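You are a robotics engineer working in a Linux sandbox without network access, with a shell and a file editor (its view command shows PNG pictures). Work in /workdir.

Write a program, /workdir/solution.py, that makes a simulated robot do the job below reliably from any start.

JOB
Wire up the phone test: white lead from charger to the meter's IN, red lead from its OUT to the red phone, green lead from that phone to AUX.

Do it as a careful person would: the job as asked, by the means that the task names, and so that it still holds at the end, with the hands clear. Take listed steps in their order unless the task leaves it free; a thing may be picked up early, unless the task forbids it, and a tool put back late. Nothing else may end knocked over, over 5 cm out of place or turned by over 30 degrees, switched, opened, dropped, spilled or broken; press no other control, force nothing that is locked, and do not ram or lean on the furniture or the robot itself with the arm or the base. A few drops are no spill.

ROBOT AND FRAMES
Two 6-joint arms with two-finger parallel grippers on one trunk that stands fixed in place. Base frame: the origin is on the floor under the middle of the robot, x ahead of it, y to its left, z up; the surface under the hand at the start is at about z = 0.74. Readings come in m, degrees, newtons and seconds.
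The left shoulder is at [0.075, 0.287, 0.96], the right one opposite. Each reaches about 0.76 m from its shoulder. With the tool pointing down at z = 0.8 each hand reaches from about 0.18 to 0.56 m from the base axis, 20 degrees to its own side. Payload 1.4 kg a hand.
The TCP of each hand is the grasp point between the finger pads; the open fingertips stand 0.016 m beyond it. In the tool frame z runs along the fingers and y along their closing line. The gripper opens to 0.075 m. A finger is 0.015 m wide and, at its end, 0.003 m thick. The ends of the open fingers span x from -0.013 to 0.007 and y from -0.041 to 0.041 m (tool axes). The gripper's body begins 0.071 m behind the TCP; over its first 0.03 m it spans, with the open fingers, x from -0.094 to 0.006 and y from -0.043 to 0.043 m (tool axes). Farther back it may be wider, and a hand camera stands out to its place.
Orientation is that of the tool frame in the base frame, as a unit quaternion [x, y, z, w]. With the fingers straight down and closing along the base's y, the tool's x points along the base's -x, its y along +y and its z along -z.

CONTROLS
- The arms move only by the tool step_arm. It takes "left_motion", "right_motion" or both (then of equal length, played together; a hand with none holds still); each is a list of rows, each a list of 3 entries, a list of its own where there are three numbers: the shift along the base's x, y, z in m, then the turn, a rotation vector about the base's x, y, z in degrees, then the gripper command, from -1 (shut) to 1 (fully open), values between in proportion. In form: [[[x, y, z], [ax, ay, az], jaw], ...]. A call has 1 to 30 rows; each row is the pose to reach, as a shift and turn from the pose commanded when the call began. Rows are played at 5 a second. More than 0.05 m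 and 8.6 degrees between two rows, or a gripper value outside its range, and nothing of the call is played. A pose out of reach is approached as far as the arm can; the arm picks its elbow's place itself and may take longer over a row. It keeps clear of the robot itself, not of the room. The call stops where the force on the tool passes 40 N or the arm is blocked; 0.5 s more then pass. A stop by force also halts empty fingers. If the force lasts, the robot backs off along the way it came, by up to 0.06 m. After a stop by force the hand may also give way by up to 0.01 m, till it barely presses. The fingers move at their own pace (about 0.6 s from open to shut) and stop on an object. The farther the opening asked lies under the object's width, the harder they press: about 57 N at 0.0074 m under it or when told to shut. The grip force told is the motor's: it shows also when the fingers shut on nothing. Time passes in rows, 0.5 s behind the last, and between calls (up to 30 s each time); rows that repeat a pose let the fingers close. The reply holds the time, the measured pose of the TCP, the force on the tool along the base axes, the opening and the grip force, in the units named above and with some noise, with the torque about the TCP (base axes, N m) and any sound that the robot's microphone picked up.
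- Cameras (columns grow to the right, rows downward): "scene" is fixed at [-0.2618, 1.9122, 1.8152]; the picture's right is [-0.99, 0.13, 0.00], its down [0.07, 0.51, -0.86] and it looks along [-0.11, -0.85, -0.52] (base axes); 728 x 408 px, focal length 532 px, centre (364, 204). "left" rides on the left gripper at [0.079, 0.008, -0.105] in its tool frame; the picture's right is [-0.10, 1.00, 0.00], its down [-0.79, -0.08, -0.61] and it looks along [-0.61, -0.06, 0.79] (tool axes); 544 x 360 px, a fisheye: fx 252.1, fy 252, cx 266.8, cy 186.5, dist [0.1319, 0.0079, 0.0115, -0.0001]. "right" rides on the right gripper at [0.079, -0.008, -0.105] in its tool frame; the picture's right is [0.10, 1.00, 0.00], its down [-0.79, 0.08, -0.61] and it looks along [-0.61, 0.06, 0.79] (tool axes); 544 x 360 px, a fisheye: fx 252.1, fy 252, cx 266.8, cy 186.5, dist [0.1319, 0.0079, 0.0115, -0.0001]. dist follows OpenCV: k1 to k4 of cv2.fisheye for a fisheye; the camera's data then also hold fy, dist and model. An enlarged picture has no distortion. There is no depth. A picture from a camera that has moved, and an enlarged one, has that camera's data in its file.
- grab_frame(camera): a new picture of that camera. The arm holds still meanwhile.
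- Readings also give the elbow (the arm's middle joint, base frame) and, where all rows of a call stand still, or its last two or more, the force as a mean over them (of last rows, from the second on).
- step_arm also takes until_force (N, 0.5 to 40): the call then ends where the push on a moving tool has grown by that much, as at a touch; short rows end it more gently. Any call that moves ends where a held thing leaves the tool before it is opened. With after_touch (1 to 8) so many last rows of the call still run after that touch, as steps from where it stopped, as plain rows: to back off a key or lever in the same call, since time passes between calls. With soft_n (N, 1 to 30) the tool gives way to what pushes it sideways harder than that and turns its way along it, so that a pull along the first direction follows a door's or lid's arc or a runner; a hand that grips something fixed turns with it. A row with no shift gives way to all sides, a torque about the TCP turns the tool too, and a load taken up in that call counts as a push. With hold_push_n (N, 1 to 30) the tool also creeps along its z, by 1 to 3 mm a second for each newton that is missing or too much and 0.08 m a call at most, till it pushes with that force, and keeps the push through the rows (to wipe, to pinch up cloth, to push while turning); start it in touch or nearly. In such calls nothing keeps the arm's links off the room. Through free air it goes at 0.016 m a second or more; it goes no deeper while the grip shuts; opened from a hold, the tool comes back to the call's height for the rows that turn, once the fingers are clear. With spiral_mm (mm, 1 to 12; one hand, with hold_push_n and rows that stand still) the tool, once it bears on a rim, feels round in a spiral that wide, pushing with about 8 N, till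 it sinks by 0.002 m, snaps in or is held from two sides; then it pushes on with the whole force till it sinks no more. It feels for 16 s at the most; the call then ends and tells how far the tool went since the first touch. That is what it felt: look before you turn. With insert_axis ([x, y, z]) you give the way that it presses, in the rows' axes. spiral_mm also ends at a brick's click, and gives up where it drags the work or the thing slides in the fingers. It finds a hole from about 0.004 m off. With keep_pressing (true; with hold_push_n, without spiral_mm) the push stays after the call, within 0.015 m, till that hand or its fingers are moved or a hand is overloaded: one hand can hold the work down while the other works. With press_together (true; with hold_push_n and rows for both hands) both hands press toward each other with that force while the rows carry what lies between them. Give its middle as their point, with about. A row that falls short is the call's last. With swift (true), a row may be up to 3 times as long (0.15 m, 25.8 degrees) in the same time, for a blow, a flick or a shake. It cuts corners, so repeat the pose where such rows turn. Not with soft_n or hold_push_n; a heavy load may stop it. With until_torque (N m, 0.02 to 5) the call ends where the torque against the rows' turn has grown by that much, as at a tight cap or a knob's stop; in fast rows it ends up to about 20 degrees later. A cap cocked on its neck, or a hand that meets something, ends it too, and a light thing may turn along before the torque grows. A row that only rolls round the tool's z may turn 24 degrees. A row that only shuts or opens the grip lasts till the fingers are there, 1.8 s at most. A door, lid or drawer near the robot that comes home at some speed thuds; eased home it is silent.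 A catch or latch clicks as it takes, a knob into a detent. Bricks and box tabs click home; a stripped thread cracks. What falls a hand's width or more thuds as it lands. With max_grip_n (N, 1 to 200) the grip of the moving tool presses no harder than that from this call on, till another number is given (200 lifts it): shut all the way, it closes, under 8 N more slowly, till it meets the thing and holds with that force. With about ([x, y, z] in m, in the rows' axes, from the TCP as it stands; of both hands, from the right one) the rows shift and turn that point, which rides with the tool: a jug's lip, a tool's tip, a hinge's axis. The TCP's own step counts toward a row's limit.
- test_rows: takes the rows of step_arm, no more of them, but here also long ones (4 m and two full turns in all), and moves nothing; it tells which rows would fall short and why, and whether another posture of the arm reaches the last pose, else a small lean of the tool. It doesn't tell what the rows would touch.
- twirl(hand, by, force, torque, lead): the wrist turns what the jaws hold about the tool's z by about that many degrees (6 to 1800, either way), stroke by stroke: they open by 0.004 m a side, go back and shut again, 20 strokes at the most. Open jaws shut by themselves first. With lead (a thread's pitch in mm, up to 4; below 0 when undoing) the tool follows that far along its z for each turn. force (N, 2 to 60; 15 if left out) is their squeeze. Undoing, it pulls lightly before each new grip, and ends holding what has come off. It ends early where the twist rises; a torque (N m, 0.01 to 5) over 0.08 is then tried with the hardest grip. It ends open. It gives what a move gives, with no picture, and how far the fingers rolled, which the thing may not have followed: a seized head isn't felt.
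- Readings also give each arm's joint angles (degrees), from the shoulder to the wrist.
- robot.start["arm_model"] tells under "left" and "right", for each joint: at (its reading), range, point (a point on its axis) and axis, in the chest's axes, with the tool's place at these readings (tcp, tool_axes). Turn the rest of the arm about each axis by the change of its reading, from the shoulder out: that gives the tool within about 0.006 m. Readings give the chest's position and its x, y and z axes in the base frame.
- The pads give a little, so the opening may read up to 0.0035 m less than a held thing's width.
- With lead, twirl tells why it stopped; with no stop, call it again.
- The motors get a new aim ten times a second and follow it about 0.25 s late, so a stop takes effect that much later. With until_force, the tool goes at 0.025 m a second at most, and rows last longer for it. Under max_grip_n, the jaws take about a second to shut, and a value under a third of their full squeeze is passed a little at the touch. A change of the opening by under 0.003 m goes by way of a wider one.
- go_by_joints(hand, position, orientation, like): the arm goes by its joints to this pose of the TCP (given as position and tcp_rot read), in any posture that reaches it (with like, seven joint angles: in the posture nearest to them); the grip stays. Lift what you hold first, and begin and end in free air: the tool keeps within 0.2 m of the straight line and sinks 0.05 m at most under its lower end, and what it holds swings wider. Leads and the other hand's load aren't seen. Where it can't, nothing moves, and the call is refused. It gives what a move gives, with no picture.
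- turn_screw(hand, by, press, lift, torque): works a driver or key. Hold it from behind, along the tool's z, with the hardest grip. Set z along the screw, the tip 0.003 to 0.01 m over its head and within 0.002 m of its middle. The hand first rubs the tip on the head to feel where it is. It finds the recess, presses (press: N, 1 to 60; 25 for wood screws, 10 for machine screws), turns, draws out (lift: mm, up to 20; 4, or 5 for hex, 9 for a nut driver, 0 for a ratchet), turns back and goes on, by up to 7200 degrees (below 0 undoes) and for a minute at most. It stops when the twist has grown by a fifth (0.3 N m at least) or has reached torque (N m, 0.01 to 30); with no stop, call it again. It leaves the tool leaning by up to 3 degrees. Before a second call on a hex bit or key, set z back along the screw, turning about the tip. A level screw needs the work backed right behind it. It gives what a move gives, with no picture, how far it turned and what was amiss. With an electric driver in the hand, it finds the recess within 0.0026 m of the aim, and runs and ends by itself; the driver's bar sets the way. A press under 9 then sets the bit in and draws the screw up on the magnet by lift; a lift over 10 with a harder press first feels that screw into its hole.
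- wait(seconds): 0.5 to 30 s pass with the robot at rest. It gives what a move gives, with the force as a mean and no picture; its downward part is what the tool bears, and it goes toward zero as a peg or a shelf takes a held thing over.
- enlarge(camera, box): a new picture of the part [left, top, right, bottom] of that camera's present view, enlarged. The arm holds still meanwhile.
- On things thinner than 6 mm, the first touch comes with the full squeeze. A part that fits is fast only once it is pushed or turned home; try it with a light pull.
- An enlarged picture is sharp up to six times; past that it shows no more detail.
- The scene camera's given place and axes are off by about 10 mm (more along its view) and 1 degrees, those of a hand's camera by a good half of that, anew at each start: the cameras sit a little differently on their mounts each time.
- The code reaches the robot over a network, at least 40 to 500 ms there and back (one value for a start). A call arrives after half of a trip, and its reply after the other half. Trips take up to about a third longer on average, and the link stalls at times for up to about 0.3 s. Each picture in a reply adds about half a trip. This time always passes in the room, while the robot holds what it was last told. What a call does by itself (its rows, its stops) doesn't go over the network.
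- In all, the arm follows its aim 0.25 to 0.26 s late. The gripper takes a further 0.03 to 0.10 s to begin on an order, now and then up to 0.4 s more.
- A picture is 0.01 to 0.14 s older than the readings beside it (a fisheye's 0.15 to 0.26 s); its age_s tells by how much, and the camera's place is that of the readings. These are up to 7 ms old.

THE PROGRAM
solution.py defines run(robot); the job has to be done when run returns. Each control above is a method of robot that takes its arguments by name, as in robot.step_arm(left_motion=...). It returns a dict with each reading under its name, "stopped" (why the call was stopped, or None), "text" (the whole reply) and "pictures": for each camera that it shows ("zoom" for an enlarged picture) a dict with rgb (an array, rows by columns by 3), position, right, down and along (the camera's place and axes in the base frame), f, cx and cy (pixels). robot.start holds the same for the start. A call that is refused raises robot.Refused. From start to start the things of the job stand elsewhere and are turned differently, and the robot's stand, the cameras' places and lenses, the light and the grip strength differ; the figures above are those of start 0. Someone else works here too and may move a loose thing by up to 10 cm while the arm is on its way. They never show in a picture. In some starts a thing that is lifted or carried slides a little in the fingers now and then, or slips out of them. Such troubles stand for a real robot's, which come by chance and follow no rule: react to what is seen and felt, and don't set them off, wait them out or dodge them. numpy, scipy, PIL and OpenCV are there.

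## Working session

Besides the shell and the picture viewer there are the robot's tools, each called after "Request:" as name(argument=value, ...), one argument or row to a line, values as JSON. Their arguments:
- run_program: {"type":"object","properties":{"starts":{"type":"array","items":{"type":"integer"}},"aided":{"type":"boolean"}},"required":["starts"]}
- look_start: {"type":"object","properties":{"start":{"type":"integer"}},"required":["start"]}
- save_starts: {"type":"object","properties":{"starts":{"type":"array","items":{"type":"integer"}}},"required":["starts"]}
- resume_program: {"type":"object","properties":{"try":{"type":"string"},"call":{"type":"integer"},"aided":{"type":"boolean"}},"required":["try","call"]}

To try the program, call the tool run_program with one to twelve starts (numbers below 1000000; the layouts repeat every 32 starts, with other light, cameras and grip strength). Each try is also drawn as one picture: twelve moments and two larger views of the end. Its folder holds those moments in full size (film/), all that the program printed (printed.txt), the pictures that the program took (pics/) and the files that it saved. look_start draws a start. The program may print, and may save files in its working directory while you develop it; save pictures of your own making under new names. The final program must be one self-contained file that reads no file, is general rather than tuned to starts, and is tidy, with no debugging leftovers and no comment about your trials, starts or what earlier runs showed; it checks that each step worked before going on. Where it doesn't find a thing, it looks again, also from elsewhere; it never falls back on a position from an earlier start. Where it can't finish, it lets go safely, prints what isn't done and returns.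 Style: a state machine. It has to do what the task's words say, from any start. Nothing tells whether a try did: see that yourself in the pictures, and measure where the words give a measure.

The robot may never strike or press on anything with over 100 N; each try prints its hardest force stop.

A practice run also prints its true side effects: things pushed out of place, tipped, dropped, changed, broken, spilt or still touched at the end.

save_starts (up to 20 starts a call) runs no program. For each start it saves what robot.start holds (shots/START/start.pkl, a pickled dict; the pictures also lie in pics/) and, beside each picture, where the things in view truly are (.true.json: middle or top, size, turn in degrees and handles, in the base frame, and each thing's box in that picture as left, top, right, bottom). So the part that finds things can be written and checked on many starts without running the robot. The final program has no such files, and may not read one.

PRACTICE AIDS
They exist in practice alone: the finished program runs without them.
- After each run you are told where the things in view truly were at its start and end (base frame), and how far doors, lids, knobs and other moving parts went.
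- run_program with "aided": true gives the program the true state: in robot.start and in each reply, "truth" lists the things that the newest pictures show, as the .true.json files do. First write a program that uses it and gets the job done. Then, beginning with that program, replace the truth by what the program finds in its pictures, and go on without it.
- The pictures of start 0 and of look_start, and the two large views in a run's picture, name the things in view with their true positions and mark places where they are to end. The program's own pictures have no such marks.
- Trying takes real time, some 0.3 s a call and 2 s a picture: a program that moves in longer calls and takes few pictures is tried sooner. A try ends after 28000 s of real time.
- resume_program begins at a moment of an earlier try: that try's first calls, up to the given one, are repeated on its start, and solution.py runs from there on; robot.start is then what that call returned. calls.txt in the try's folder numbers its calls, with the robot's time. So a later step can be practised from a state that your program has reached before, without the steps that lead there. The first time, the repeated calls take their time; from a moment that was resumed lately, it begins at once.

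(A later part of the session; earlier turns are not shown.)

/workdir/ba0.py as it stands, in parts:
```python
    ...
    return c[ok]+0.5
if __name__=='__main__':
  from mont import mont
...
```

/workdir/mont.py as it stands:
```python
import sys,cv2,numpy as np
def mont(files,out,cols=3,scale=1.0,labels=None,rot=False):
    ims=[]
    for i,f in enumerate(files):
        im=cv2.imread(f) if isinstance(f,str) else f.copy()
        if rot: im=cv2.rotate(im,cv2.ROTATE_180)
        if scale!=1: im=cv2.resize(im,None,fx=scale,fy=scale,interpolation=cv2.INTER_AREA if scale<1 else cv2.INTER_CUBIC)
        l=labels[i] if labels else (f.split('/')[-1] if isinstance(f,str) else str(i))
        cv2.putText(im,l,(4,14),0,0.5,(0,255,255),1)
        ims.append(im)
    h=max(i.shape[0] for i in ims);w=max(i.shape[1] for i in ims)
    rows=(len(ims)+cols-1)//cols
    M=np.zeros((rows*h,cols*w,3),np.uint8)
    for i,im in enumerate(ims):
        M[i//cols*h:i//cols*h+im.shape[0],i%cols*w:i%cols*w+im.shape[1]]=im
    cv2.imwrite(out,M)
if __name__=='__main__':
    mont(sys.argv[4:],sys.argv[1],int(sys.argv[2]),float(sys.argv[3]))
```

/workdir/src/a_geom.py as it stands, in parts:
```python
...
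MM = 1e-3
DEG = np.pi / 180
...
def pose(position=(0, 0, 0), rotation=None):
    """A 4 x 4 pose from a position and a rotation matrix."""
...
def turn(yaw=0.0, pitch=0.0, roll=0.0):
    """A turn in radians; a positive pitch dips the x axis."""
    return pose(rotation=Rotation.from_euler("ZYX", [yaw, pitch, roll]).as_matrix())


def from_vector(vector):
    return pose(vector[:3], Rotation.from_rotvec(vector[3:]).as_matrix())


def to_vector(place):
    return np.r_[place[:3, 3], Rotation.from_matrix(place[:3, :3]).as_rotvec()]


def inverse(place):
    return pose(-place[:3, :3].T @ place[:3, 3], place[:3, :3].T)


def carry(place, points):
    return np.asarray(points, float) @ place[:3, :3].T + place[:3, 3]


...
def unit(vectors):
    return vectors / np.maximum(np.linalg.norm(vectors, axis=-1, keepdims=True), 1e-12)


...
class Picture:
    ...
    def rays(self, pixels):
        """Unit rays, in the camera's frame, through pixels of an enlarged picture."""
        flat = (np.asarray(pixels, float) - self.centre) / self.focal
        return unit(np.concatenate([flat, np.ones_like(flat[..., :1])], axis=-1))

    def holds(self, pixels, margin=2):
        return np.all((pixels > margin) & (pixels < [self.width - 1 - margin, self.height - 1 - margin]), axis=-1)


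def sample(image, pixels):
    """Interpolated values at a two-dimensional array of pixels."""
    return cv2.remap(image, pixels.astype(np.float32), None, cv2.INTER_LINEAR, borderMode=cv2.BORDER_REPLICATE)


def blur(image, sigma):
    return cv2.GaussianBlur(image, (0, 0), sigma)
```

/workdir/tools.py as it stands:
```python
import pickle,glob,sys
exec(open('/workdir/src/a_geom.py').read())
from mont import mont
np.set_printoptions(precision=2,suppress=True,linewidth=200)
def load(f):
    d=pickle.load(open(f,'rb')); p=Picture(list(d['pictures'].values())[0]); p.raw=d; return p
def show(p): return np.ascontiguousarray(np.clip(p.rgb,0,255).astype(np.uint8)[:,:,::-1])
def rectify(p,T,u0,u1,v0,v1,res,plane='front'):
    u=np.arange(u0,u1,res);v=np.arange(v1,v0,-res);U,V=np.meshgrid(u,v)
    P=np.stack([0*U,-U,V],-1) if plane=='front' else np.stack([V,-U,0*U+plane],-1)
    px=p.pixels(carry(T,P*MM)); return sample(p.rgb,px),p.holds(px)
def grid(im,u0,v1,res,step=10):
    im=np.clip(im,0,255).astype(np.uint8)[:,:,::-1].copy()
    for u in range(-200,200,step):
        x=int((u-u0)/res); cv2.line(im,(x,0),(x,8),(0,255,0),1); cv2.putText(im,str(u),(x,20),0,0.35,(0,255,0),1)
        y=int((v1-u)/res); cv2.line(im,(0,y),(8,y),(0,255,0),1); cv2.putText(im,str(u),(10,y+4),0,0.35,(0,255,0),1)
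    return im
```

View /workdir/view/a.png

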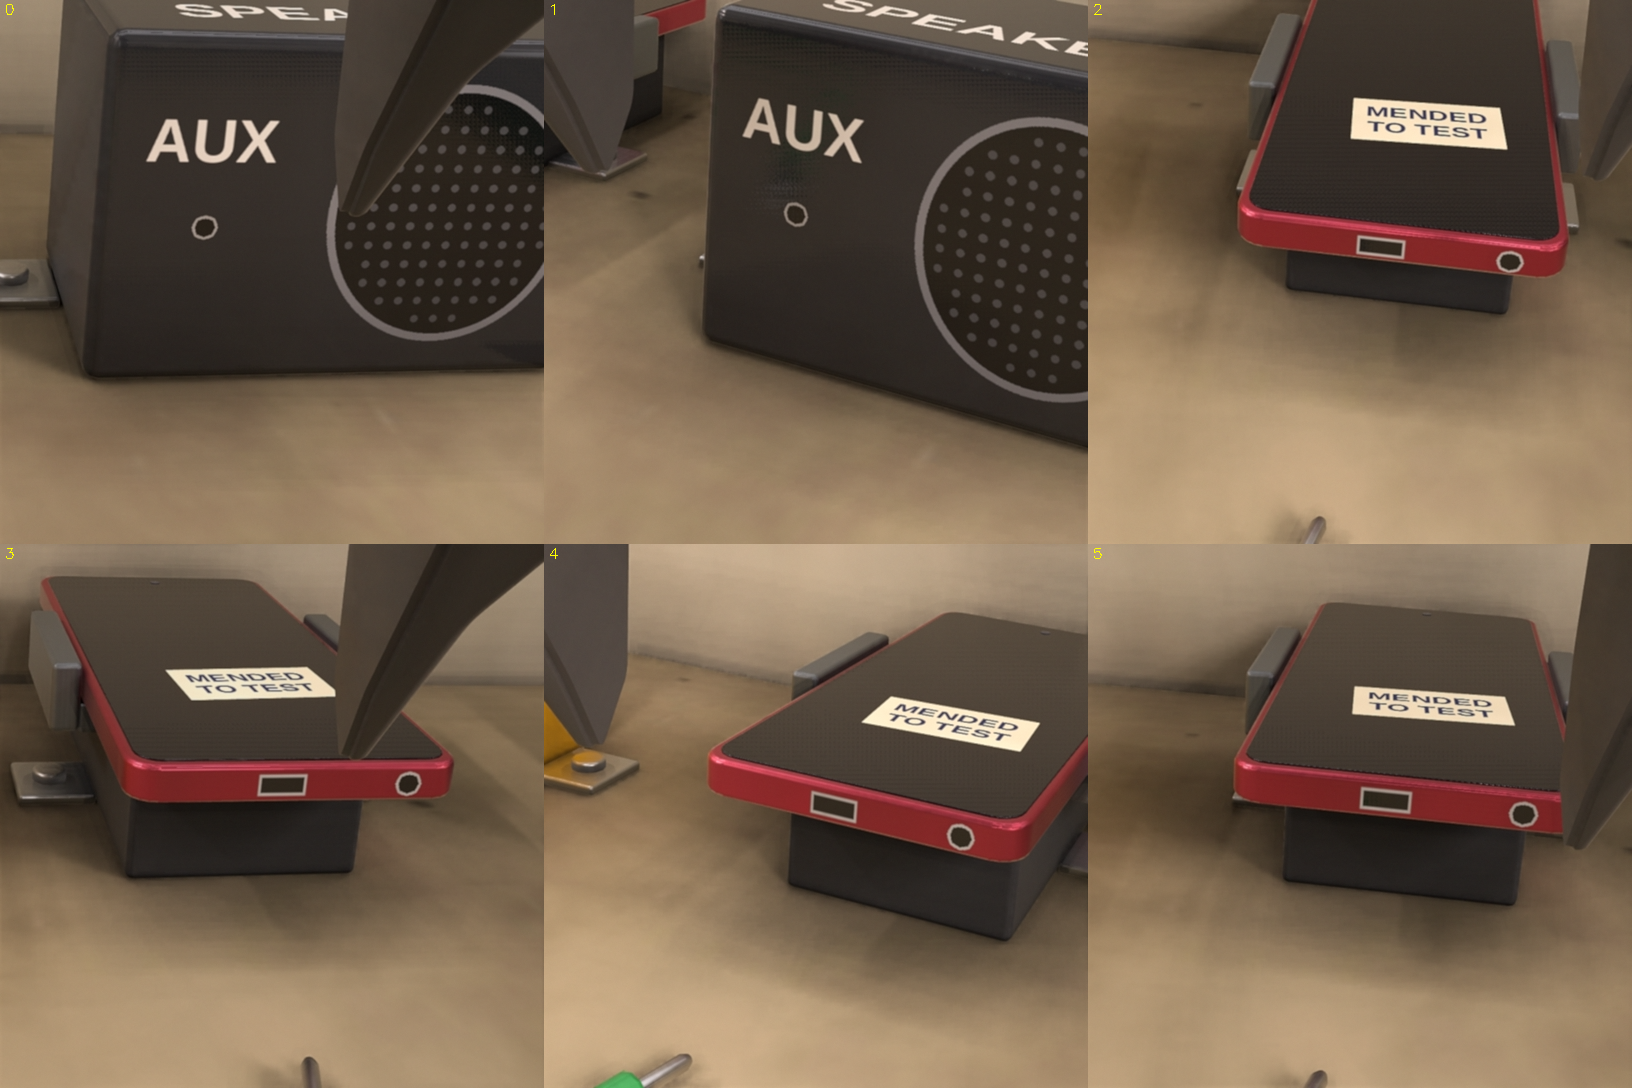

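```bash
cd /workdir; cat > src/b_fit.py <<'E'


# ---------------------------------------------------------------- fitting outlines to pictures

BRIGHT = (0.5, 0.4, 0.1)


class Edges:
    """Points on a thing's edges, their tangents, and the colour that lies to the left of each tangent."""

    def __init__(self, points, tangents, colours, weights=1.0):
        self.points = np.asarray(points, float)
        self.tangents = np.asarray(tangents, float)
        self.colours = np.broadcast_to(np.asarray(colours, float), self.points.shape)
        self.weights = np.broadcast_to(np.asarray(weights, float), len(self.points))

    @staticmethod
    def along(corners, step, colour=BRIGHT, weight=1.0, closed=True):
        corners = np.asarray(corners, float)
        ends = np.roll(corners, -1, axis=0) if closed else corners[1:]
        points, tangents = [], []
        for start, end in zip(corners, ends):
            count = max(1, int(round(np.linalg.norm(end - start) / step)))
            points += [start + (end - start) * (k + 0.5) / count for k in range(count)]
            tangents += [unit(end - start)] * count
        return Edges(points, tangents, colour, weight)

    @staticmethod
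    def join(parts):
        return Edges(*(np.concatenate([getattr(part, name) for part in parts])
                       for name in ("points", "tangents", "colours", "weights")))

    def only(self, keep):
        return Edges(self.points[keep], self.tangents[keep], self.colours[keep], self.weights[keep])

    def drawn(self, picture, place):
        """Pixels and picture normals of the edge points for a pose in the camera's frame."""
        pixels = picture.pixels(carry(place, self.points))
        ahead = unit(picture.pixels(carry(place, self.points + self.tangents * 0.1 * MM)) - pixels)
        return pixels, np.stack([ahead[:, 1], -ahead[:, 0]], axis=1)


def find_edges(image, pixels, normals, colours, reach):
    """Offset along each normal to the best step of the expected colour, and that step's height."""
    steps = np.arange(-np.ceil(reach) - 2, np.ceil(reach) + 3)
    profile = sample(image, pixels[:, None] + steps[:, None] * normals[:, None])
    slope = (profile[:, 2:] - profile[:, :-2]) / 2
    height = np.where(colours.any(axis=1)[:, None], np.einsum("nsc,nc->ns", slope, colours),
                      np.linalg.norm(slope, axis=2) / 1.7)
    before, middle, after = height[:, :-2], height[:, 1:-1], height[:, 2:]
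    peaks = np.where((middle >= before) & (middle > after), np.maximum(middle, 0), 0)
    best = np.argmax(np.sqrt(peaks) * np.exp(-0.5 * (steps[2:-2] / reach) ** 2), axis=1)
    rows = np.arange(len(best))
    bend = np.minimum((before - 2 * middle + after)[rows, best], -1e-6)
    fraction = np.clip(0.5 * (before - after)[rows, best] / bend, -0.5, 0.5)
    return steps[2:-2][best] + fraction, peaks[rows, best]


class Fit:
    """A fitted pose, the share of the visible edge points that agree with it, and their number."""

    def __init__(self, place, share=0.0, count=0):
        self.place, self.share, self.count = place, share, count


def fit_pose(picture, outline, guess, spread, reaches, hidden=None, prior=None):
    """Draw an outline onto the picture's edges; spread is the prior's width along and about the thing's axes."""
    place, fit = guess, Fit(guess)
    prior = guess if prior is None else prior
    probes = [from_vector(step) for step in np.eye(6) * 1e-5]
    for reach in reaches:
        edges = outline(place)
        pixels, normals = edges.drawn(picture, place)
        seen = picture.holds(pixels, reach)
        if hidden is not None:
            seen &= ~hidden(carry(place, edges.points))
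        if seen.sum() < 8:
            return Fit(place)
        edges, pixels, normals = edges.only(seen), pixels[seen], normals[seen]
        image = blur(picture.rgb, float(np.clip(reach / 6, 0.6, 1.5)))
        offsets, heights = find_edges(image, pixels, normals, edges.colours, reach)
        found = pixels + offsets[:, None] * normals
        trust = np.clip((heights - 1.0) / 3.0, 0, 1)
        for width in (1.0, 0.7, 0.5, 0.5):
            now = picture.pixels(carry(place, edges.points))
            misses = np.sum((found - now) * normals, axis=1)
            slopes = np.stack([np.sum((picture.pixels(carry(place @ probe, edges.points)) - now) * normals, axis=1)
                               for probe in probes], axis=1) / 1e-5
            weights = edges.weights * trust / (1 + (misses / (width * reach / 2)) ** 2) ** 2 / max(reach / 2, 1) ** 2
            stiffness = 1 / np.asarray(spread) ** 2
            matrix = slopes.T @ (slopes * weights[:, None]) + np.diag(stiffness)
            pull = slopes.T @ (misses * weights) + stiffness * to_vector(inverse(place) @ prior)
            place = place @ from_vector(np.linalg.solve(matrix, pull))
        agree = (np.abs(misses) < max(1.0, reach / 2)) & (trust > 0.3)
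        fit = Fit(place, float(np.average(agree, weights=edges.weights)), int(agree.sum()))
    return fit
E
cat >> tools.py <<'E'
exec(open('/workdir/src/b_fit.py').read())
from scipy.optimize import least_squares
def draw(p,edges,T,im=None,col=(0,255,0),hidden=None):
    im=show(p) if im is None else im
    px,n=edges.drawn(p,T)
    if hidden is not None: px=px[~hidden(carry(T,edges.points))]
    for u,v in px:
        if 0<=u<p.width-1 and 0<=v<p.height-1: im[int(round(v)),int(round(u))]=col; im[int(round(v)),int(round(u))-1]=col
    return im
def up(im): return cv2.rotate(im,cv2.ROTATE_180)
def edge_ba(pics,Ts,model,v0,sig,reaches,tprior=None,verbose=True):
    """model(v,T)->Edges with the same sampling while v changes a little"""
    v=np.array(v0,float); Ts=list(Ts); n=len(v)
    for reach in reaches:
        obs=[]
        for p,T in zip(pics,Ts):
            e=model(v,T,v); px,nr=e.drawn(p,T); off,h=find_edges(blur(p.rgb,0.7),px,nr,e.colours,reach)
            w=np.clip((h-1)/3,0,1)*p.holds(px,reach)*e.weights
            obs.append((px+off[:,None]*nr,nr,np.sqrt(w),e))
        def pts(vv): return [model(vv,T,v).points for T in Ts]
        P0=pts(v); dP=[[ (a-b)/1e-3 for a,b in zip(pts(v+np.eye(n)[i]*1e-3),P0)] for i in range(n)]
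        def res(x):
            r=[]; T2=[T@from_vector(x[n+6*k:][:6]*[MM,MM,MM,DEG,DEG,DEG]) for k,T in enumerate(Ts)]
            for k,(p,(f,nr,w,e)) in enumerate(zip(pics,obs)):
                P=P0[k]+sum(dP[i][k]*x[i] for i in range(n))
                m=np.sum((p.pixels(carry(T2[k],P))-f)*nr,1); c=reach/4
                r.append(w*m/np.sqrt(1+(m/c)**2))
            r.append((v+x[:n]-v0)/sig)
            if tprior is not None: r.append(tprior(T2,v+x[:n]))
            return np.concatenate(r)
        s=least_squares(res,np.zeros(n+6*len(Ts)),max_nfev=12); x=s.x
        v=v+x[:n]; Ts=[T@from_vector(x[n+6*k:][:6]*[MM,MM,MM,DEG,DEG,DEG]) for k,T in enumerate(Ts)]
        if verbose: print(reach,'rms',np.sqrt(np.mean(s.fun**2)).round(3))
    return v,Ts
E
cat > ba2.py <<'E'
from tools import *
R='runs/005_start0/'
def pts(l,ox,oy): return np.array([[543-(u-ox),543-(v-oy)] if u else [np.nan,np.nan] for u,v in l])
OBS={'pho':[pts([(1381,247),(1510,261),(1353,98),(1502,107),(1507,149),(1351,140),(1288,289),(1506,313)],1088,0),
 pts([(282,785),(408,783),(166,670),(307,667),(0,0),(189,700),(128,877),(352,871)],0,544),
 pts([(833,807),(960,836),(891,697),(1040,723),(1022,751),(862,722),(790,884),(1007,939)],544,544),
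 pts([(1385,800),(1523,814),(1354,686),(1506,697),(1515,725),(1353,713),(1285,881),(1515,904)],1088,544)],
'spk':[pts([(233,213),(175,149),(303,125),(303,164),(135,322)],0,0),pts([(204,227),(146,162),(279,120),(278,163),(88,376)],0,0),
 pts([(795,214),(742,136),(864,119),(862,163),(705,337)],544,0),pts([(775,229),(715,159),(851,127),(850,171),(672,360)],544,0)]}
MOD={'pho':(lambda v:np.array([[0,0,0],[0,v[0],0],[v[1],v[3],v[5]],[v[1],v[4],v[5]],[v[2],v[4],v[5]],[v[2],v[3],v[5]],[v[6],v[7],v[9]],[v[6],v[8],v[9]]]),[-27,60,40,15,-25,5,20,25,-30,-35],[0.47,-0.11,0.775]),
'spk':(lambda v:np.array([[0,0,0],[0,v[0],v[1]],[0,v[2],v[3]],[0,v[2],v[1]],[0,v[4],v[5]]]),[14,14,-14,25,22,-35],[0.45,-0.26,0.775])}
out={}
for n in OBS:
    P=[load(R+f'{n}{k}.pkl') for k in range(4)]; f,v0,t0=MOD[n]; m=len(v0)
    def Ts(x):
        D=pose(t0)@from_vector(x[m:m+6]); return [inverse(p.place@from_vector(x[m+6+6*k:][:6]))@D for k,p in enumerate(P)]
    def res(x):
        r=[np.nan_to_num(p.pixels(carry(T,f(x[:m])*MM))-o).ravel() for p,T,o in zip(P,Ts(x),OBS[n])]
        w=x[m+6:].reshape(4,6); return np.concatenate(r+[w[:,:3].ravel()/0.002,w[:,3:].ravel()/0.03])
    s=least_squares(res,np.r_[v0,np.zeros(30)],x_scale='jac'); print(n,np.sqrt(np.mean(s.fun**2)),s.x[:m],(t0+s.x[m:m+3])*1e3,np.degrees(s.x[m+3:m+6]))
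    out[n]=Ts(s.x)
B=pickle.load(open('ba1.pkl','rb'))
for n,i in (('met',5),('cha',7)):
    D,t,L,cams=B[n]; out[n]=[inverse(pose(c,Rc))@pose(t+D@L[i],D) for Rc,c in cams]
pickle.dump(out,open('ba2.pkl','wb'))
ims=[]
for n,(u0,u1) in dict(met=(-25,85),cha=(-55,55),spk=(-30,80),pho=(-50,60)).items():
    r=[rectify(load(R+f'{n}{k}.pkl'),out[n][k],u0,u1,-45,45,0.25)[0] for k in range(4)]
    ims.append(grid(np.median(r,0),u0,45,0.25))
r=[rectify(load(R+f'pho{k}.pkl'),out['pho'][k],-50,60,-10,80,0.25,5.0)[0] for k in (0,3)]
ims.append(grid(r[0],-50,80,0.25))
mont(ims,'view/a.png',3,1)
E
python3 ba2.py
```

```text
pho 1.0638055206842 [-28.89  61.48  40.13   9.42 -30.57   4.19  30.56  22.73 -35.17 -39.14] [ 471.46 -109.79  777.41] [1.53 0.69 1.72]
spk 0.6350095510948673 [ 14.11  15.63 -15.66  25.65  24.19 -37.42] [ 470.69 -269.27  775.48] [-0.49  0.51 -4.43]
```

View /workdir/view/a.png

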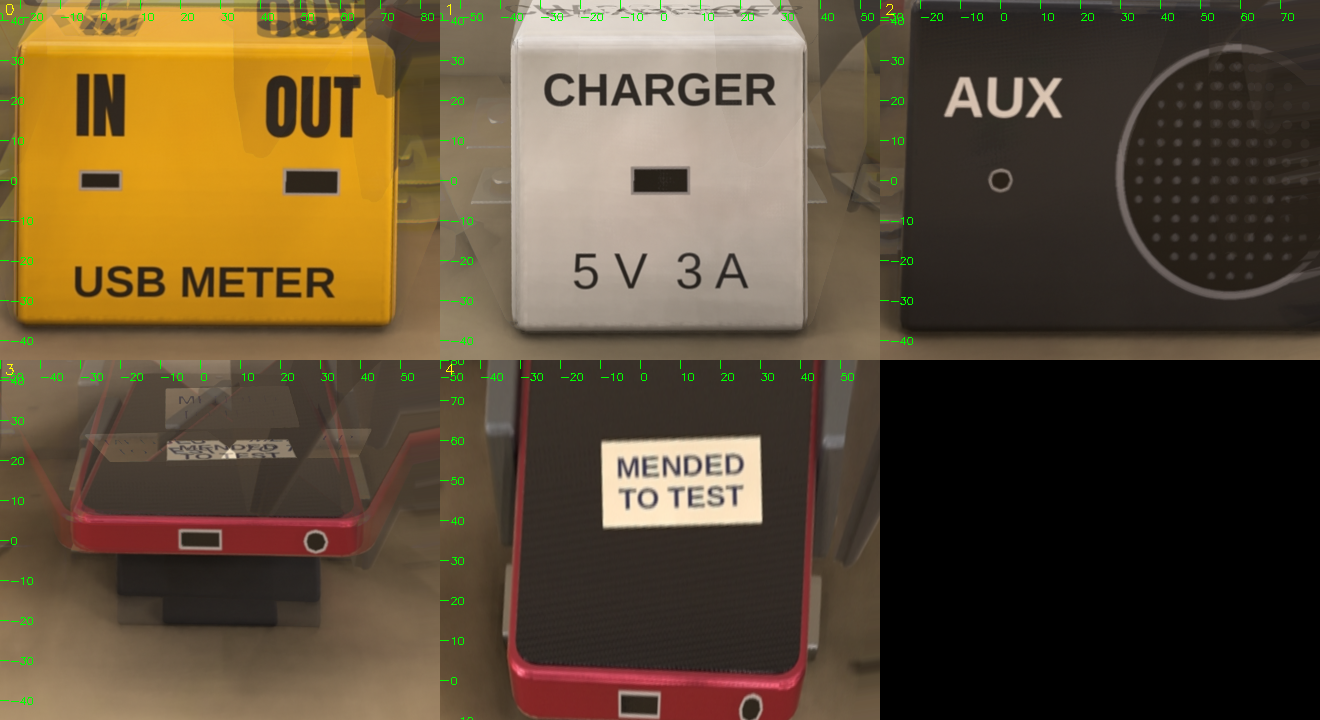

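```bash
cd /workdir; cat > ba3.py <<'E'
from tools import *
from scipy import ndimage as ndi
R='runs/005_start0/'
T0=pickle.load(open('ba2.pkl','rb'))
def rect(y,z,w,h,dark=True):
    c=np.array([[0,y+w/2,z+h/2],[0,y-w/2,z+h/2],[0,y-w/2,z-h/2],[0,y+w/2,z-h/2]])  # clockwise seen from the front: bright to the left = outside
    return c if dark else c[::-1]
def circ(y,z,r,dark=True,n=24):
    a=np.arange(n)*2*np.pi/n; r=r/np.cos(np.pi/n); c=np.c_[0*a,y+r*np.cos(a),z+r*np.sin(a)]
    return c if dark else c[::-1]
def contours(P,Ts,box,dark,keep,eps=0.14):
    u0,u1,v0,v1=box; res=0.05; r=[]
    for p,T in zip(P,Ts):
        im,ok=rectify(p,T,u0,u1,v0,v1,res); g=im@np.float32(BRIGHT)
        small=cv2.resize(g,None,fx=0.1,fy=0.1,interpolation=cv2.INTER_AREA)
        hi=cv2.resize(blur(cv2.dilate(small,np.ones((15,15))),3),g.shape[::-1]); lo=cv2.resize(blur(cv2.erode(small,np.ones((15,15))),3),g.shape[::-1])
        a=(g-lo)/np.maximum(hi-lo,60); a=1-a if dark else a
        r.append(np.where(ok,a,np.nan))
    r=np.sort(np.array(r),0); a=np.nanmedian(r[:3] if dark else r,0) if dark else np.nanmedian(r,0)
    cs,hier=cv2.findContours((np.nan_to_num(a)>0.52).astype(np.uint8),cv2.RETR_LIST,cv2.CHAIN_APPROX_NONE); out=[]
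    for c in cs:
        uv=np.c_[u0+c[:,0,0]*res,v1-c[:,0,1]*res]
        if cv2.contourArea(c)*res**2<4 or not keep(uv): continue
        q=cv2.approxPolyDP(uv.astype(np.float32),eps,True)[:,0]
        # put each side on the line that fits its part of the contour
        idx=[int(np.argmin(np.linalg.norm(uv-x,axis=1))) for x in q]; L=[]
        for i in range(len(q)):
            a_,b_=idx[i],idx[(i+1)%len(q)]; seg=uv[np.arange(a_,b_+1+(len(uv) if b_<a_ else 0))%len(uv)]
            d=unit(q[(i+1)%len(q)]-q[i]); nn=np.array([-d[1],d[0]]); L.append((nn,np.mean(seg@nn)))
        q2=[]
        for i in range(len(q)):
            (n1,c1),(n2,c2)=L[i-1],L[i]; A=np.array([n1,n2,[.3,0],[0,.3]]); q2.append(np.linalg.lstsq(A,[c1,c2,.3*q[i][0],.3*q[i][1]],rcond=None)[0])
        q=np.array(q2); q=q[::-1] if dark else q
        out.append(np.c_[0*q[:,0],-q[:,0],q[:,1]])
    return out
def inside(*boxes): return lambda uv: any(uv[:,0].min()>a and uv[:,0].max()<b and uv[:,1].min()>c and uv[:,1].max()<d for a,b,c,d in boxes)
CFG=dict(met=((-15,70,-33,31),True,inside((-12,69,8,30),(-12,65,-32,-18))),cha=((-34,34,-32,31),True,inside((-33,33,14,30),(-30,30,-31,-15))),spk=((-18,20,10,30),False,inside((-17,19,11,29))))
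def geo(n,v):
    if n=='met': return [rect(0,0,v[1],v[2]),rect(v[0],0,v[3],v[4])]
    if n=='cha': return [rect(0,0,v[0],v[1])]
    if n=='spk': return [circ(0,0,v[0]),circ(0,0,v[1],False),circ(v[2],v[3],v[4],True,48),circ(v[2],v[3],v[5],False,48)]
V0=dict(met=[-52.8,9.2,3.6,12.8,5.3],cha=[13.2,5.4],spk=[2.2,3.0,-59,2,28.5,30.5])
if __name__=='__main__':
  out={};ims=[]
  for n,(box,dark,keep) in CFG.items():
    P=[load(R+f'{n}{k}.pkl') for k in range(4)]; Ts=T0[n]; g=np.array(V0[n],float)
    for it in range(3):
        C=contours(P,Ts,box,dark,keep); text=Edges.join([Edges.along(c*MM,0.7*MM) for c in C])
        def model(v,T,vr):
            e=text.points/MM; y,z=e[:,1]-v[4],e[:,2]-v[5]; w=1+v[2]*1e-4*y+v[3]*1e-4*z
            t=Edges(np.c_[0*y,(y+v[1]*1e-2*z)/w,(z*(1+v[0]*1e-2)+v[6]*1e-2*y)/w]*MM,text.tangents,BRIGHT)
            parts=[t]
            for c,cr in zip(geo(n,v[7:]),geo(n,vr[7:])):
                for i in range(len(c)):
                    k=max(1,int(round(np.linalg.norm(cr[(i+1)%len(c)]-cr[i])/0.7))); s=(np.arange(k)+.5)/k; s=s[(s>0.08)&(s<0.92)]
                    d=c[(i+1)%len(c)]-c[i]; parts.append(Edges((c[i]+s[:,None]*d)*MM,np.tile(unit(d),(len(s),1)),BRIGHT))
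            return Edges.join(parts)
        v,Ts=edge_ba(P,Ts,model,np.r_[np.zeros(7),g],np.r_[[3,3,30,30,3,3,3 if n=='met' else 0.001],np.ones(len(g))*3],[5,3,2] if it==0 else [2,2],verbose=False); g=v[7:]
        print(n,v,sum(len(c) for c in C))
    C=contours(P,Ts,box,dark,keep); out[n]=(C,g,Ts)
    e=Edges.join([Edges.along(c*MM,0.7*MM) for c in C+geo(n,g)])
    for k in range(4):
        f=fit_pose(P[k],lambda T:e,Ts[k],[.01]*3+[.1]*3,[3,2,2]); print('  ',round(f.share,2),to_vector(P[k].place@f.place)*[1e3,1e3,1e3,57.3,57.3,57.3])
    ims.append(up(draw(P[2],e,Ts[2])))
  pickle.dump(out,open('ba3.pkl','wb')); mont(ims,'view/a.png',3,1)
E
python3 ba3.py 2>&1 | grep -v Warn
```

```text
met [  1.54   1.1    0.76   0.93   0.01  -0.04  -0.73 -53.     9.37   3.44  13.02   5.51] 276
met [  0.06  -0.01  -0.02   0.07   0.    -0.01   0.02 -53.     9.37   3.44  13.03   5.51] 289
met [  0.02   0.02  -0.02  -0.01   0.    -0.01   0.   -52.99   9.37   3.44  13.03   5.51] 283
   1.0 [471.79  84.38 782.71   0.45   1.49  -1.27]
   0.9 [474.16  85.59 782.74   0.4    1.    -1.18]
   1.0 [469.54  85.2  780.96   0.83   1.68  -0.66]
   0.99 [472.4   85.02 781.41   0.56   1.57  -1.22]
cha [ 0.21 -0.03 -0.01  0.08  0.   -0.02  0.   13.44  5.75] 256
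cha [ 0.02 -0.06 -0.08 -0.13  0.01  0.01  0.   13.45  5.75] 267
cha [-0.01  0.02  0.09 -0.11 -0.    0.    0.   13.45  5.75] 260
   1.0 [482.28 232.38 784.8   -0.12  -1.38   0.33]
   0.84 [482.22 232.68 787.44   0.03  -1.44   0.04]
   0.93 [478.55 231.66 785.64  -0.66  -1.31   0.48]
   1.0 [480.46 231.77 785.48  -0.37  -1.38   0.07]
spk [ -4.2    5.63   4.08  -2.47  -0.13   0.24   0.     2.12   2.95 -60.03   2.8   29.16  31.14] 66
spk [  1.     0.21   0.1    0.95   0.03   0.21   0.     2.12   2.95 -59.88   2.83  29.09  31.06] 59
spk [  0.79   0.13   0.41  -0.06   0.01   0.18   0.     2.12   2.94 -59.8    2.87  29.05  31.02] 57
   0.95 [ 469.54 -264.79  776.74    3.16    6.24    1.72]
   0.83 [ 463.94 -265.33  778.23    2.84    4.29    3.71]
   0.88 [ 467.23 -262.88  778.37    1.54    7.08   -1.07]
   0.92 [ 468.29 -265.86  776.92    3.23   10.41    5.12]
```

View /workdir/view/a.png

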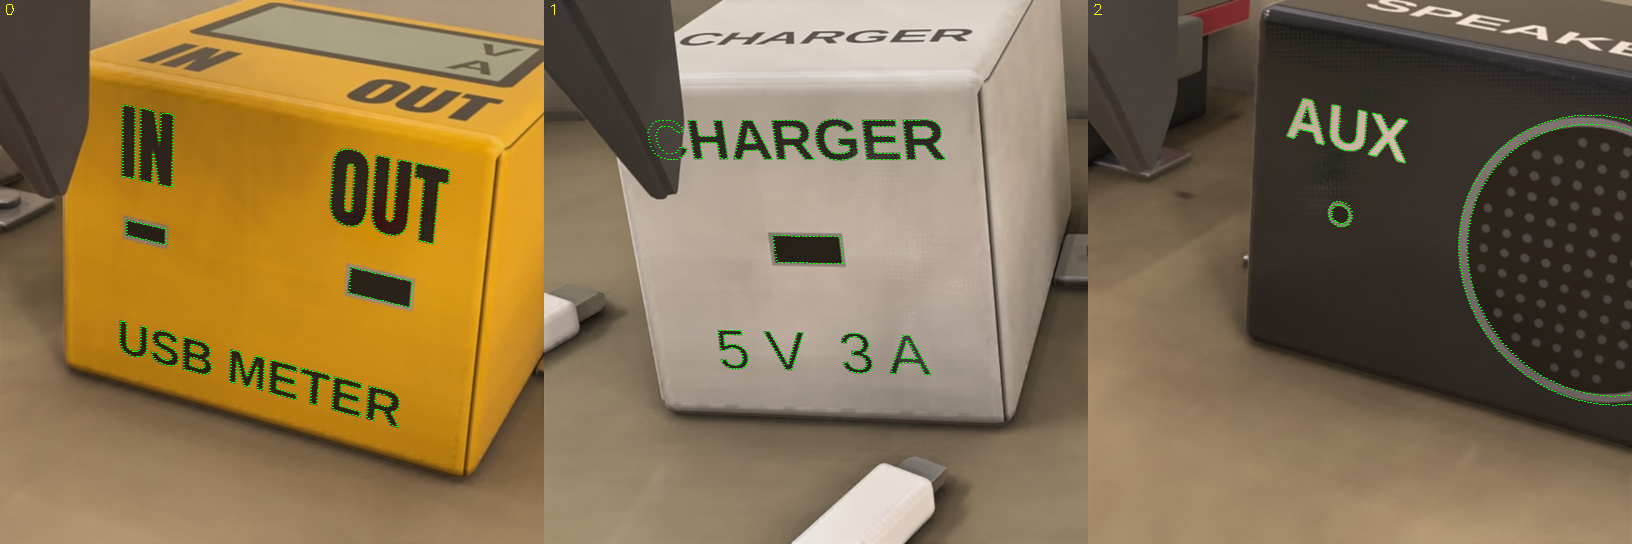

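```bash
cd /workdir; cat > ba4.py <<'E'
from ba3 import *
RED=(1,-0.5,-0.5); GB=(0,.6,.4)
def poly(c,cr,colour=BRIGHT,closed=True,step=0.7,trim=0.08):
    parts=[];c=np.array(c,float);cr=np.array(cr,float)
    for i in range(len(c) if closed else len(c)-1):
        k=max(1,int(round(np.linalg.norm(cr[(i+1)%len(c)]-cr[i])/step))); s=(np.arange(k)+.5)/k; s=s[(s>trim)&(s<1-trim)]
        d=c[(i+1)%len(c)]-c[i]; parts.append(Edges((c[i]+s[:,None]*d)*MM,np.tile(unit(d),(len(s),1)),colour))
    return Edges.join(parts)
def ell(y,z,a,b,dark,n=48):
    c=circ(0,0,1,dark,n); return c*[0,a,b]+[0,y,z]
B3=pickle.load(open('ba3.pkl','rb'))
def spk_geo(v):
    g=[(circ(0,0,v[0]),BRIGHT,True),(circ(0,0,v[1],False),BRIGHT,True),(ell(v[2],v[3],v[4],v[5],True),BRIGHT,True),(ell(v[2],v[3],v[4]+v[6],v[5]+v[6],False),BRIGHT,True),
       ([[0,-60,v[7]],[0,20,v[7]]],BRIGHT,False)]
    return g
def pho_geo(v):
    uw,uh,rim,jy,jz,jr,zb,zt,xs,yl,yr,sx,sz,sl,sr=v[:15]; lab=np.c_[v[15:23].reshape(4,2),np.full(4,zt)]
    return [(rect(0,0,uw,uh),BRIGHT,True),(rect(0,0,uw+2*rim,uh+2*rim,False),GB,True),(circ(jy,jz,jr),BRIGHT,True),(circ(jy,jz,jr+rim,False),GB,True),
      ([[0.3,25,zb],[0.3,-33,zb]],RED,False),([[xs,-32,zt],[xs,24,zt]],RED,False),([[10,yl,zt],[90,yl,zt]],RED,False),([[90,yr,zt],[10,yr,zt]],RED,False),
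      (lab,BRIGHT,True),([[sx,sr+2,sz],[sx,sl-2,sz]],BRIGHT,False)]
def build(geo,v,vr): return [poly(c,cr,col,cl,0.7 if cl else 1.5) for (c,col,cl),(cr,_,_) in zip(geo(v),geo(vr))]
if __name__=='__main__':
  out={};ims=[]
  n='spk'; box,dark,keep=CFG[n]; P=[load(R+f'{n}{k}.pkl') for k in range(4)]; Ts=T0[n]; g=np.array([2.1,2.95,-59.5,2,28.5,30,2,-37.5])
  for it in range(4):
    C=contours(P,Ts,box,dark,keep); text=Edges.join([Edges.along(c*MM,0.7*MM) for c in C])
    def model(v,T,vr):
        e=text.points/MM; y,z=e[:,1]-v[4],e[:,2]-v[5]
        return Edges.join([Edges(np.c_[0*y,y*(1+v[2]*1e-2)+v[1]*1e-2*z,z*(1+v[0]*1e-2)+v[6]*1e-2*y]*MM,text.tangents,BRIGHT)]+build(spk_geo,v[7:],vr[7:]))
    v,Ts=edge_ba(P,Ts,model,np.r_[np.zeros(7),g],np.r_[[3,3,3,30,3,3,1],[1,1,.01],np.ones(5)*3],[8,5,3,2] if it==0 else [2,2],verbose=False); g=v[7:]; print(v)
  C=contours(P,Ts,box,dark,keep); out[n]=(C,g,Ts); e=Edges.join([Edges.along(c*MM,0.7*MM) for c in C]+build(spk_geo,g,g))
  def rep(P,Ts,e):
    for k in range(4):
        f=fit_pose(P[k],lambda T:e,Ts[k],[.01]*3+[.1]*3,[3,2,2]); print('  ',round(f.share,2),to_vector(P[k].place@f.place)*[1e3,1e3,1e3,57.3,57.3,57.3])
  rep(P,Ts,e); ims.append(up(draw(P[2],e,Ts[2])))
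  n='pho'; P=[load(R+f'{n}{k}.pkl') for k in range(4)]; Ts=T0[n]
  g=np.r_[9.4,3.6,0.8,-28.9,0,2.2,-3.8,4.5,1.7,31,-39,30.5,-39,22.7,-35.2, 61,9.5,39.5,9.5,40.5,-30.5,62,-30.5]
  v,Ts=edge_ba(P,Ts,lambda v,T,vr:Edges.join(build(pho_geo,v,vr)),g,np.r_[1,1,1,.01,.05,np.ones(18)*3],[10,8,6,5,3,2,2,2]); print(v)
  out[n]=([],v,Ts); e=Edges.join(build(pho_geo,v,v)); rep(P,Ts,e); ims+=[up(draw(P[k],e,Ts[k])) for k in (0,2)]
  pickle.dump(out,open('ba4.pkl','wb')); mont(ims,'view/a.png',3,1)
E
python3 ba4.py 2>&1 | grep -v -i Warn
```

```text
[  1.29   3.52   1.37   0.    -0.07   0.2   -0.83   2.16   3.03 -59.5    2.73  28.27  30.45   2.03 -37.97]
[  0.87   0.12   0.09   0.     0.01   0.18   0.01   2.16   3.03 -59.5    2.74  28.27  30.44   2.03 -37.94]
[  0.82  -0.16   0.13   0.    -0.03   0.17  -0.     2.16   3.03 -59.5    2.75  28.27  30.44   2.03 -37.93]
[  0.92   0.15   0.15   0.     0.03   0.19   0.02   2.16   3.03 -59.5    2.75  28.27  30.44   2.03 -37.94]
   0.9 [ 473.06 -264.52  774.24    1.75    1.82   -0.89]
   0.85 [ 474.59 -268.65  773.17    0.9     1.48   -0.88]
   1.0 [ 472.09 -260.58  775.88    2.17    1.93   -0.36]
   0.95 [ 473.94 -265.47  774.51    1.58    1.92   -0.86]
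10 rms 0.29
8 rms 0.333
6 rms 0.306
5 rms 0.282
3 rms 0.218
2 rms 0.175
2 rms 0.176
2 rms 0.176
[  9.37   3.5    0.82 -28.9   -0.02   2.17  -3.76   4.54   2.68  31.83 -39.78  33.02 -40.6   22.7  -35.2   61.67  12.88  39.27  11.3   42.01 -28.82  64.42 -27.28]
   1.0 [ 471.2  -110.89  777.64    0.71    2.09   -1.21]
   0.83 [ 474.57 -112.1   777.09    0.47    1.13   -1.17]
   0.88 [ 469.84 -107.96  775.74    1.1     1.91   -0.52]
   0.98 [ 472.48 -110.98  776.68    0.73    1.53   -1.17]
```

View /workdir/view/a.png

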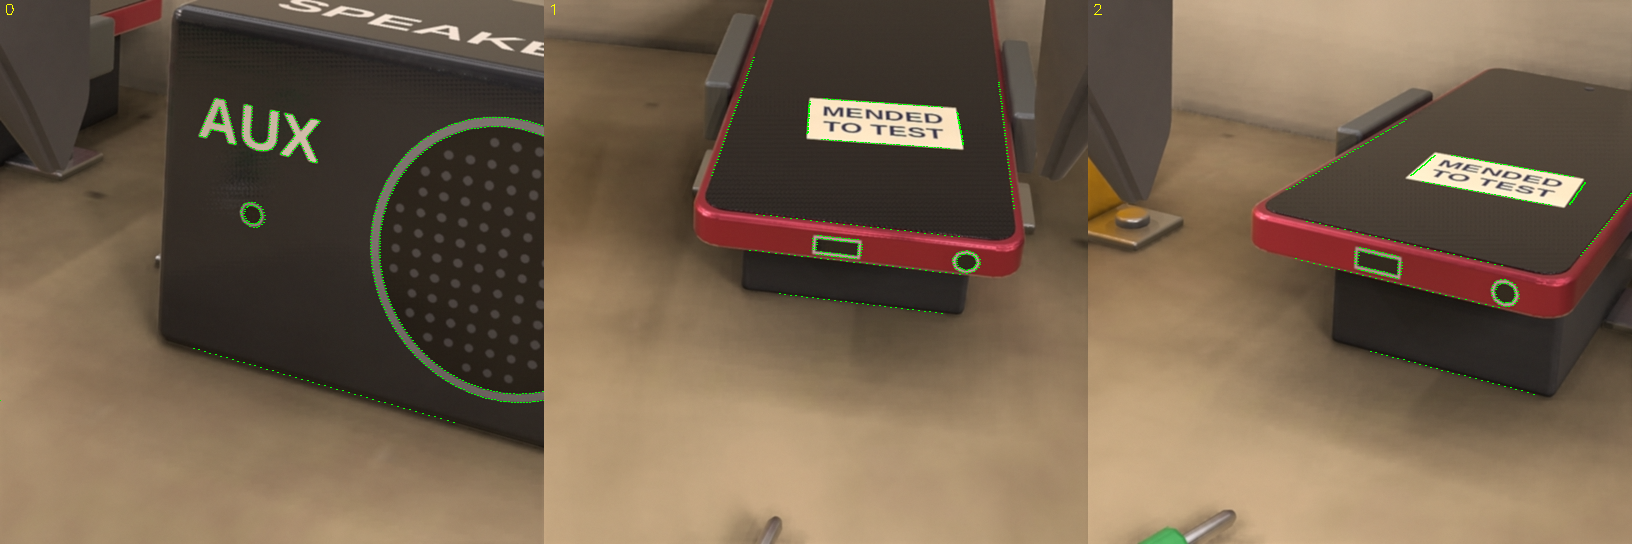

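```bash
cd /workdir; python3 - <<'E'
s=open('ba4.py').read()
s=s.replace("np.full(4,zt)]","np.full(4,v[23])]").replace("62,-30.5]","62,-30.5,4.5]").replace("np.ones(18)*3]","np.ones(19)*3]")
open('ba4.py','w').write(s)
E
python3 ba4.py 2>&1 | tail -5
cat >> src/b_fit.py <<'E'


def slide_outline(picture, outline, guesses, radius, hidden=None):
    """Slide each guess's outline over the picture; gives the best pose and its score from 0 to 1."""
    smooth, fields = blur(picture.rgb, 0.8), {}
    best, best_score = guesses[0], 0.0
    for guess in guesses:
        edges = outline(guess)
        pixels, normals = edges.drawn(picture, guess)
        seen = picture.holds(pixels, -radius / 2) & edges.colours.any(axis=1)
        if hidden is not None:
            seen &= ~hidden(carry(guess, edges.points))
        if seen.sum() < max(8, 0.2 * len(seen)):
            continue
        cells = np.round(pixels[seen]).astype(int)
        low, high = cells.min(axis=0), cells.max(axis=0) + 1
        scores, pad = 0, 2 * radius
        for colour in np.unique(edges.colours[seen], axis=0):
            if tuple(colour) not in fields:
                image = smooth @ colour.astype(np.float32)
                slope = np.dstack([cv2.Sobel(image, -1, 1, 0), cv2.Sobel(image, -1, 0, 1)]) / 8
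                slope /= np.linalg.norm(slope, axis=2, keepdims=True) + 2.5
                fields[tuple(colour)] = np.pad(slope, ((pad, pad), (pad, pad), (0, 0)))
            own = np.all(edges.colours[seen] == colour, axis=1)
            stamp = np.zeros((*(high - low)[::-1], 2), np.float32)
            np.add.at(stamp, tuple((cells[own] - low).T[::-1]), (normals * edges.weights[:, None])[seen][own])
            window = fields[tuple(colour)][low[1] + radius:high[1] + 3 * radius, low[0] + radius:high[0] + 3 * radius]
            scores = scores + cv2.matchTemplate(window, stamp, cv2.TM_CCORR)
        _, score, _, cell = cv2.minMaxLoc(scores)
        score /= edges.weights[seen].sum() if hidden is not None else edges.weights.sum()
        if score > best_score:
            middle = pixels[seen].mean(axis=0)
            before, after = picture.rays([middle, middle + cell - radius])
            best, best_score = from_vector(np.r_[0, 0, 0, np.cross(before, after)]) @ guess, score
    return best, best_score
E
cat > gen_models.py <<'E'
from ba4 import *
import textwrap
B4=pickle.load(open('ba4.pkl','rb'))
SC=dict(met=1,cha=1,spk=1,pho=1)
try: SC=pickle.load(open('scales.pkl','rb'))
except Exception: pass
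def txt(name,C,s):
    C=sorted(C,key=lambda c:(-round(c[:,2].mean()/15),-c[:,1].mean()))
    body=' / '.join(' '.join(f'{round(y*s*10)},{round(z*s*10)}' for _,y,z in c) for c in C)
    return f'{name} = """\n'+textwrap.fill(body,118,break_on_hyphens=False)+'"""\n'
if __name__=='__main__':
    open('src/c_print.py','w').write('\n\n# ---------------------------------------------------------------- what the things look like\n\n# Letters on the devices\' faces: outlines as y,z in tenths of a millimetre from the first socket.\n'
      +txt('CHARGER_PRINT',B3['cha'][0],SC['cha'])+txt('METER_PRINT',B3['met'][0],SC['met'])+txt('SPEAKER_PRINT',B4['spk'][0],SC['spk']))
    for n,B in (('met',B3),('cha',B3),('spk',B4),('pho',B4)): print(n,B[n][1]*SC[n])
E
python3 gen_models.py; wc src/c_print.py
cat > t_survey.py <<'E'
from gen_models import *
import time
def models():
    M={}
    for n in ('met','cha'): M[n]=Edges.join([Edges.along(c*MM*SC[n],1.2*MM) for c in B3[n][0]+geo(n,B3[n][1])])
    e=Edges.join([Edges.along(c*MM,1.2*MM) for c in B4['spk'][0]]+build(spk_geo,B4['spk'][1],B4['spk'][1])); e.points*=SC['spk']; M['spk']=e
    e=Edges.join(build(pho_geo,B4['pho'][1],B4['pho'][1])); e.points*=SC['pho']; M['pho']=e
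    return M
M=models()
if __name__=='__main__':
  res={}
  for s in range(12):
    for h,names in (('left',('cha','met','pho')),('right',('met','pho','spk'))):
        p=load(f'runs/007_start{s}/dev_{h}.pkl'); y0=p.place[1,3]; line=''
        for n in names:
            t=time.time()
            G=[inverse(p.place)@pose((x,y0+dy,0.777))@turn(roll=r*DEG) for x in np.arange(0.45,0.63,0.025) for dy in np.arange(-0.2,0.21,0.08) for r in (-3,3)]
            T,sc=slide_outline(p,lambda T:M[n],G,45)
            f=fit_pose(p,lambda T:M[n],T,[.02]*3+[.1]*3,[3,3,2,2,1.5,1.5])
            v=to_vector(p.place@f.place)*[1e3,1e3,1e3,57.3,57.3,57.3]; res[s,h,n]=(f,sc)
            line+=f' | {n} {sc:.2f} {f.share:.2f} '+' '.join(f'{a:.0f}' for a in v[:3])+' '+' '.join(f'{a:.1f}' for a in v[3:])
        print(s,h[0],line,round(time.time()-t,1))
  pickle.dump({k:(f.place,f.share,sc) for k,(f,sc) in res.items()},open('survey.pkl','wb'))
E
python3 t_survey.py
```

```text
[  9.37   3.5    0.82 -28.9   -0.02   2.18  -3.76   4.51   2.75  31.85 -39.82  31.27 -39.47  22.7  -35.2   60.11  12.78  37.78  11.2   40.55 -28.69  62.86 -27.16   5.21]
   1.0 [ 471.46 -110.9   777.45    0.7     1.88   -1.2 ]
   0.93 [ 474.61 -112.12  777.06    0.44    1.24   -1.26]
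   1.0 [ 469.98 -107.89  775.66    1.17    2.01   -0.38]
   0.97 [ 472.38 -110.97  776.73    0.76    1.69   -1.17]
met [-52.99   9.37   3.44  13.03   5.51]
cha [13.45  5.75]
spk [  2.16   3.03 -59.5    2.75  28.27  30.44   2.03 -37.94]
pho [  9.37   3.5    0.82 -28.9   -0.02   2.18  -3.76   4.51   2.75  31.85 -39.82  31.27 -39.47  22.7  -35.2   60.11  12.78  37.78  11.2   40.55 -28.69  62.86 -27.16   5.21]
  56  671 5641 src/c_print.py
0 l  | cha 0.48 0.93 479 230 787 -0.9 -0.9 0.1 | met 0.43 0.65 482 82 789 1.8 1.3 4.1 | pho 0.34 0.36 615 -25 753 -3.4 6.5 -9.0 1.3
0 r  | met 0.34 0.47 454 70 796 5.9 -3.3 5.0 | pho 0.59 0.81 475 -107 775 0.4 2.1 -1.4 | spk 0.57 0.97 471 -267 773 1.1 1.5 -0.8 0.6
1 l  | cha 0.49 0.88 535 278 770 1.7 2.8 -1.8 | met 0.50 0.96 521 135 772 0.9 1.5 -2.8 | pho 0.59 0.80 516 -63 766 1.4 2.0 -1.9 1.5
1 r  | met 0.17 0.29 542 -205 767 3.0 -0.3 -0.1 | pho 0.50 0.79 534 -55 776 -1.9 0.1 0.9 | spk 0.62 1.00 541 -215 776 -0.1 0.8 2.0 0.6
2 l  | cha 0.25 0.51 470 331 798 6.4 -3.1 6.2 | met 0.59 0.99 476 195 793 0.6 0.7 0.4 | pho 0.55 0.85 483 -3 787 1.0 0.8 0.2 1.2
2 r  | met 0.16 0.27 476 -185 778 2.8 -4.5 -1.1 | pho 0.55 0.87 487 -4 790 0.7 -0.1 -3.5 | spk 0.56 0.58 486 -164 781 4.4 0.8 3.3 0.8
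3 l  | cha 0.39 0.82 522 274 781 -0.2 1.6 -1.6 | met 0.35 0.64 501 135 793 2.8 -2.5 3.9 | pho 0.47 0.87 509 -66 787 -0.4 0.7 -1.4 1.4
3 r  | met 0.15 0.22 498 -238 790 -1.2 -1.7 -6.8 | pho 0.53 0.64 522 -61 794 2.3 -1.3 -2.6 | spk 0.41 0.99 520 -221 785 3.3 -1.1 -1.4 0.6
4 l  | cha 0.26 0.59 470 180 787 -5.1 -1.0 -7.5 | met 0.59 0.98 458 38 793 0.3 -1.0 -1.3 | pho 0.27 0.29 619 -48 760 -1.2 0.2 -8.4 1.1
4 r  | met 0.33 0.97 471 46 803 1.1 -3.4 1.0 | pho 0.57 0.87 480 -147 796 0.1 -2.9 0.1 | spk 0.38 0.96 482 -306 794 1.2 -4.0 1.1 0.5
5 l  | cha 0.60 0.92 477 218 782 -2.2 -0.4 -0.5 | met 0.52 0.96 473 78 790 -2.1 -0.8 0.2 | pho 0.28 0.35 610 -39 749 -4.5 7.6 -10.5 1.1
5 r  | met 0.36 0.66 440 62 782 0.1 -0.3 1.2 | pho 0.52 0.85 455 -122 772 -1.6 3.5 -0.5 | spk 0.42 0.97 456 -281 775 -0.4 2.4 0.4 0.8
6 l  | cha 0.45 0.88 463 192 771 3.0 3.2 -2.2 | met 0.39 0.96 457 53 767 3.5 3.0 -0.4 | pho 0.31 0.33 607 -23 723 3.8 5.3 -1.8 1.5
6 r  | met 0.41 0.98 469 43 786 1.6 -0.9 2.4 | pho 0.49 0.87 484 -149 776 1.0 -0.7 1.6 | spk 0.38 0.63 472 -294 787 0.6 -4.5 0.0 0.7
7 l  | cha 0.34 0.91 470 317 770 -3.7 -0.1 1.7 | met 0.28 0.74 461 172 791 1.4 -1.9 8.4 | pho 0.58 0.85 479 -24 795 -3.0 -0.6 2.4 1.4
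7 r  | met 0.15 0.26 477 -182 783 -1.8 -5.0 5.4 | pho 0.49 0.90 464 -1 784 -2.6 -0.4 5.4 | spk 0.34 1.00 479 -159 789 -2.2 -0.6 5.0 0.6
8 l  | cha 0.44 0.88 486 171 787 -1.6 -3.1 2.6 | met 0.38 0.68 495 22 789 -5.1 0.5 -3.2 | pho 0.27 0.27 541 -8 821 -1.4 -5.6 1.5 1.3
8 r  | met 0.37 0.98 469 38 791 1.6 -1.8 0.5 | pho 0.54 0.85 476 -154 782 0.7 -1.1 -0.3 | spk 0.38 0.60 454 -293 795 -2.1 -5.8 -2.9 0.7
9 l  | cha 0.27 0.80 533 233 772 1.5 1.0 2.3 | met 0.43 0.88 524 91 777 0.2 0.4 -0.4 | pho 0.28 0.45 470 -55 805 -1.0 2.9 -3.8 1.1
9 r  | met 0.30 0.48 480 79 803 -0.3 -4.2 4.6 | pho 0.63 0.82 524 -96 794 -3.9 -2.1 4.0 | spk 0.41 0.98 539 -255 802 -2.6 -1.4 5.0 0.8
10 l  | cha 0.34 0.84 533 331 765 1.6 2.7 -1.5 | met 0.59 0.89 520 187 767 0.8 1.2 -2.5 | pho 0.59 0.75 515 -10 762 1.4 1.9 -1.8 1.2
10 r  | met 0.14 0.28 532 -169 769 2.8 -2.6 0.7 | pho 0.51 0.60 536 -20 772 -1.3 -0.0 0.0 | spk 0.42 0.89 536 -181 776 -1.6 0.6 -0.9 0.5
11 l  | cha 0.32 0.91 485 271 783 -0.4 -0.8 -0.8 | met 0.35 0.69 486 125 783 -5.1 0.2 -6.9 | pho 0.47 0.79 478 -69 790 -0.7 -1.4 -0.7 1.4
11 r  | met 0.15 0.24 469 -212 760 2.7 3.4 -2.4 | pho 0.67 0.85 478 -62 777 2.0 1.3 -2.8 | spk 0.42 0.76 467 -220 767 -1.3 1.2 -2.8 0.8
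```

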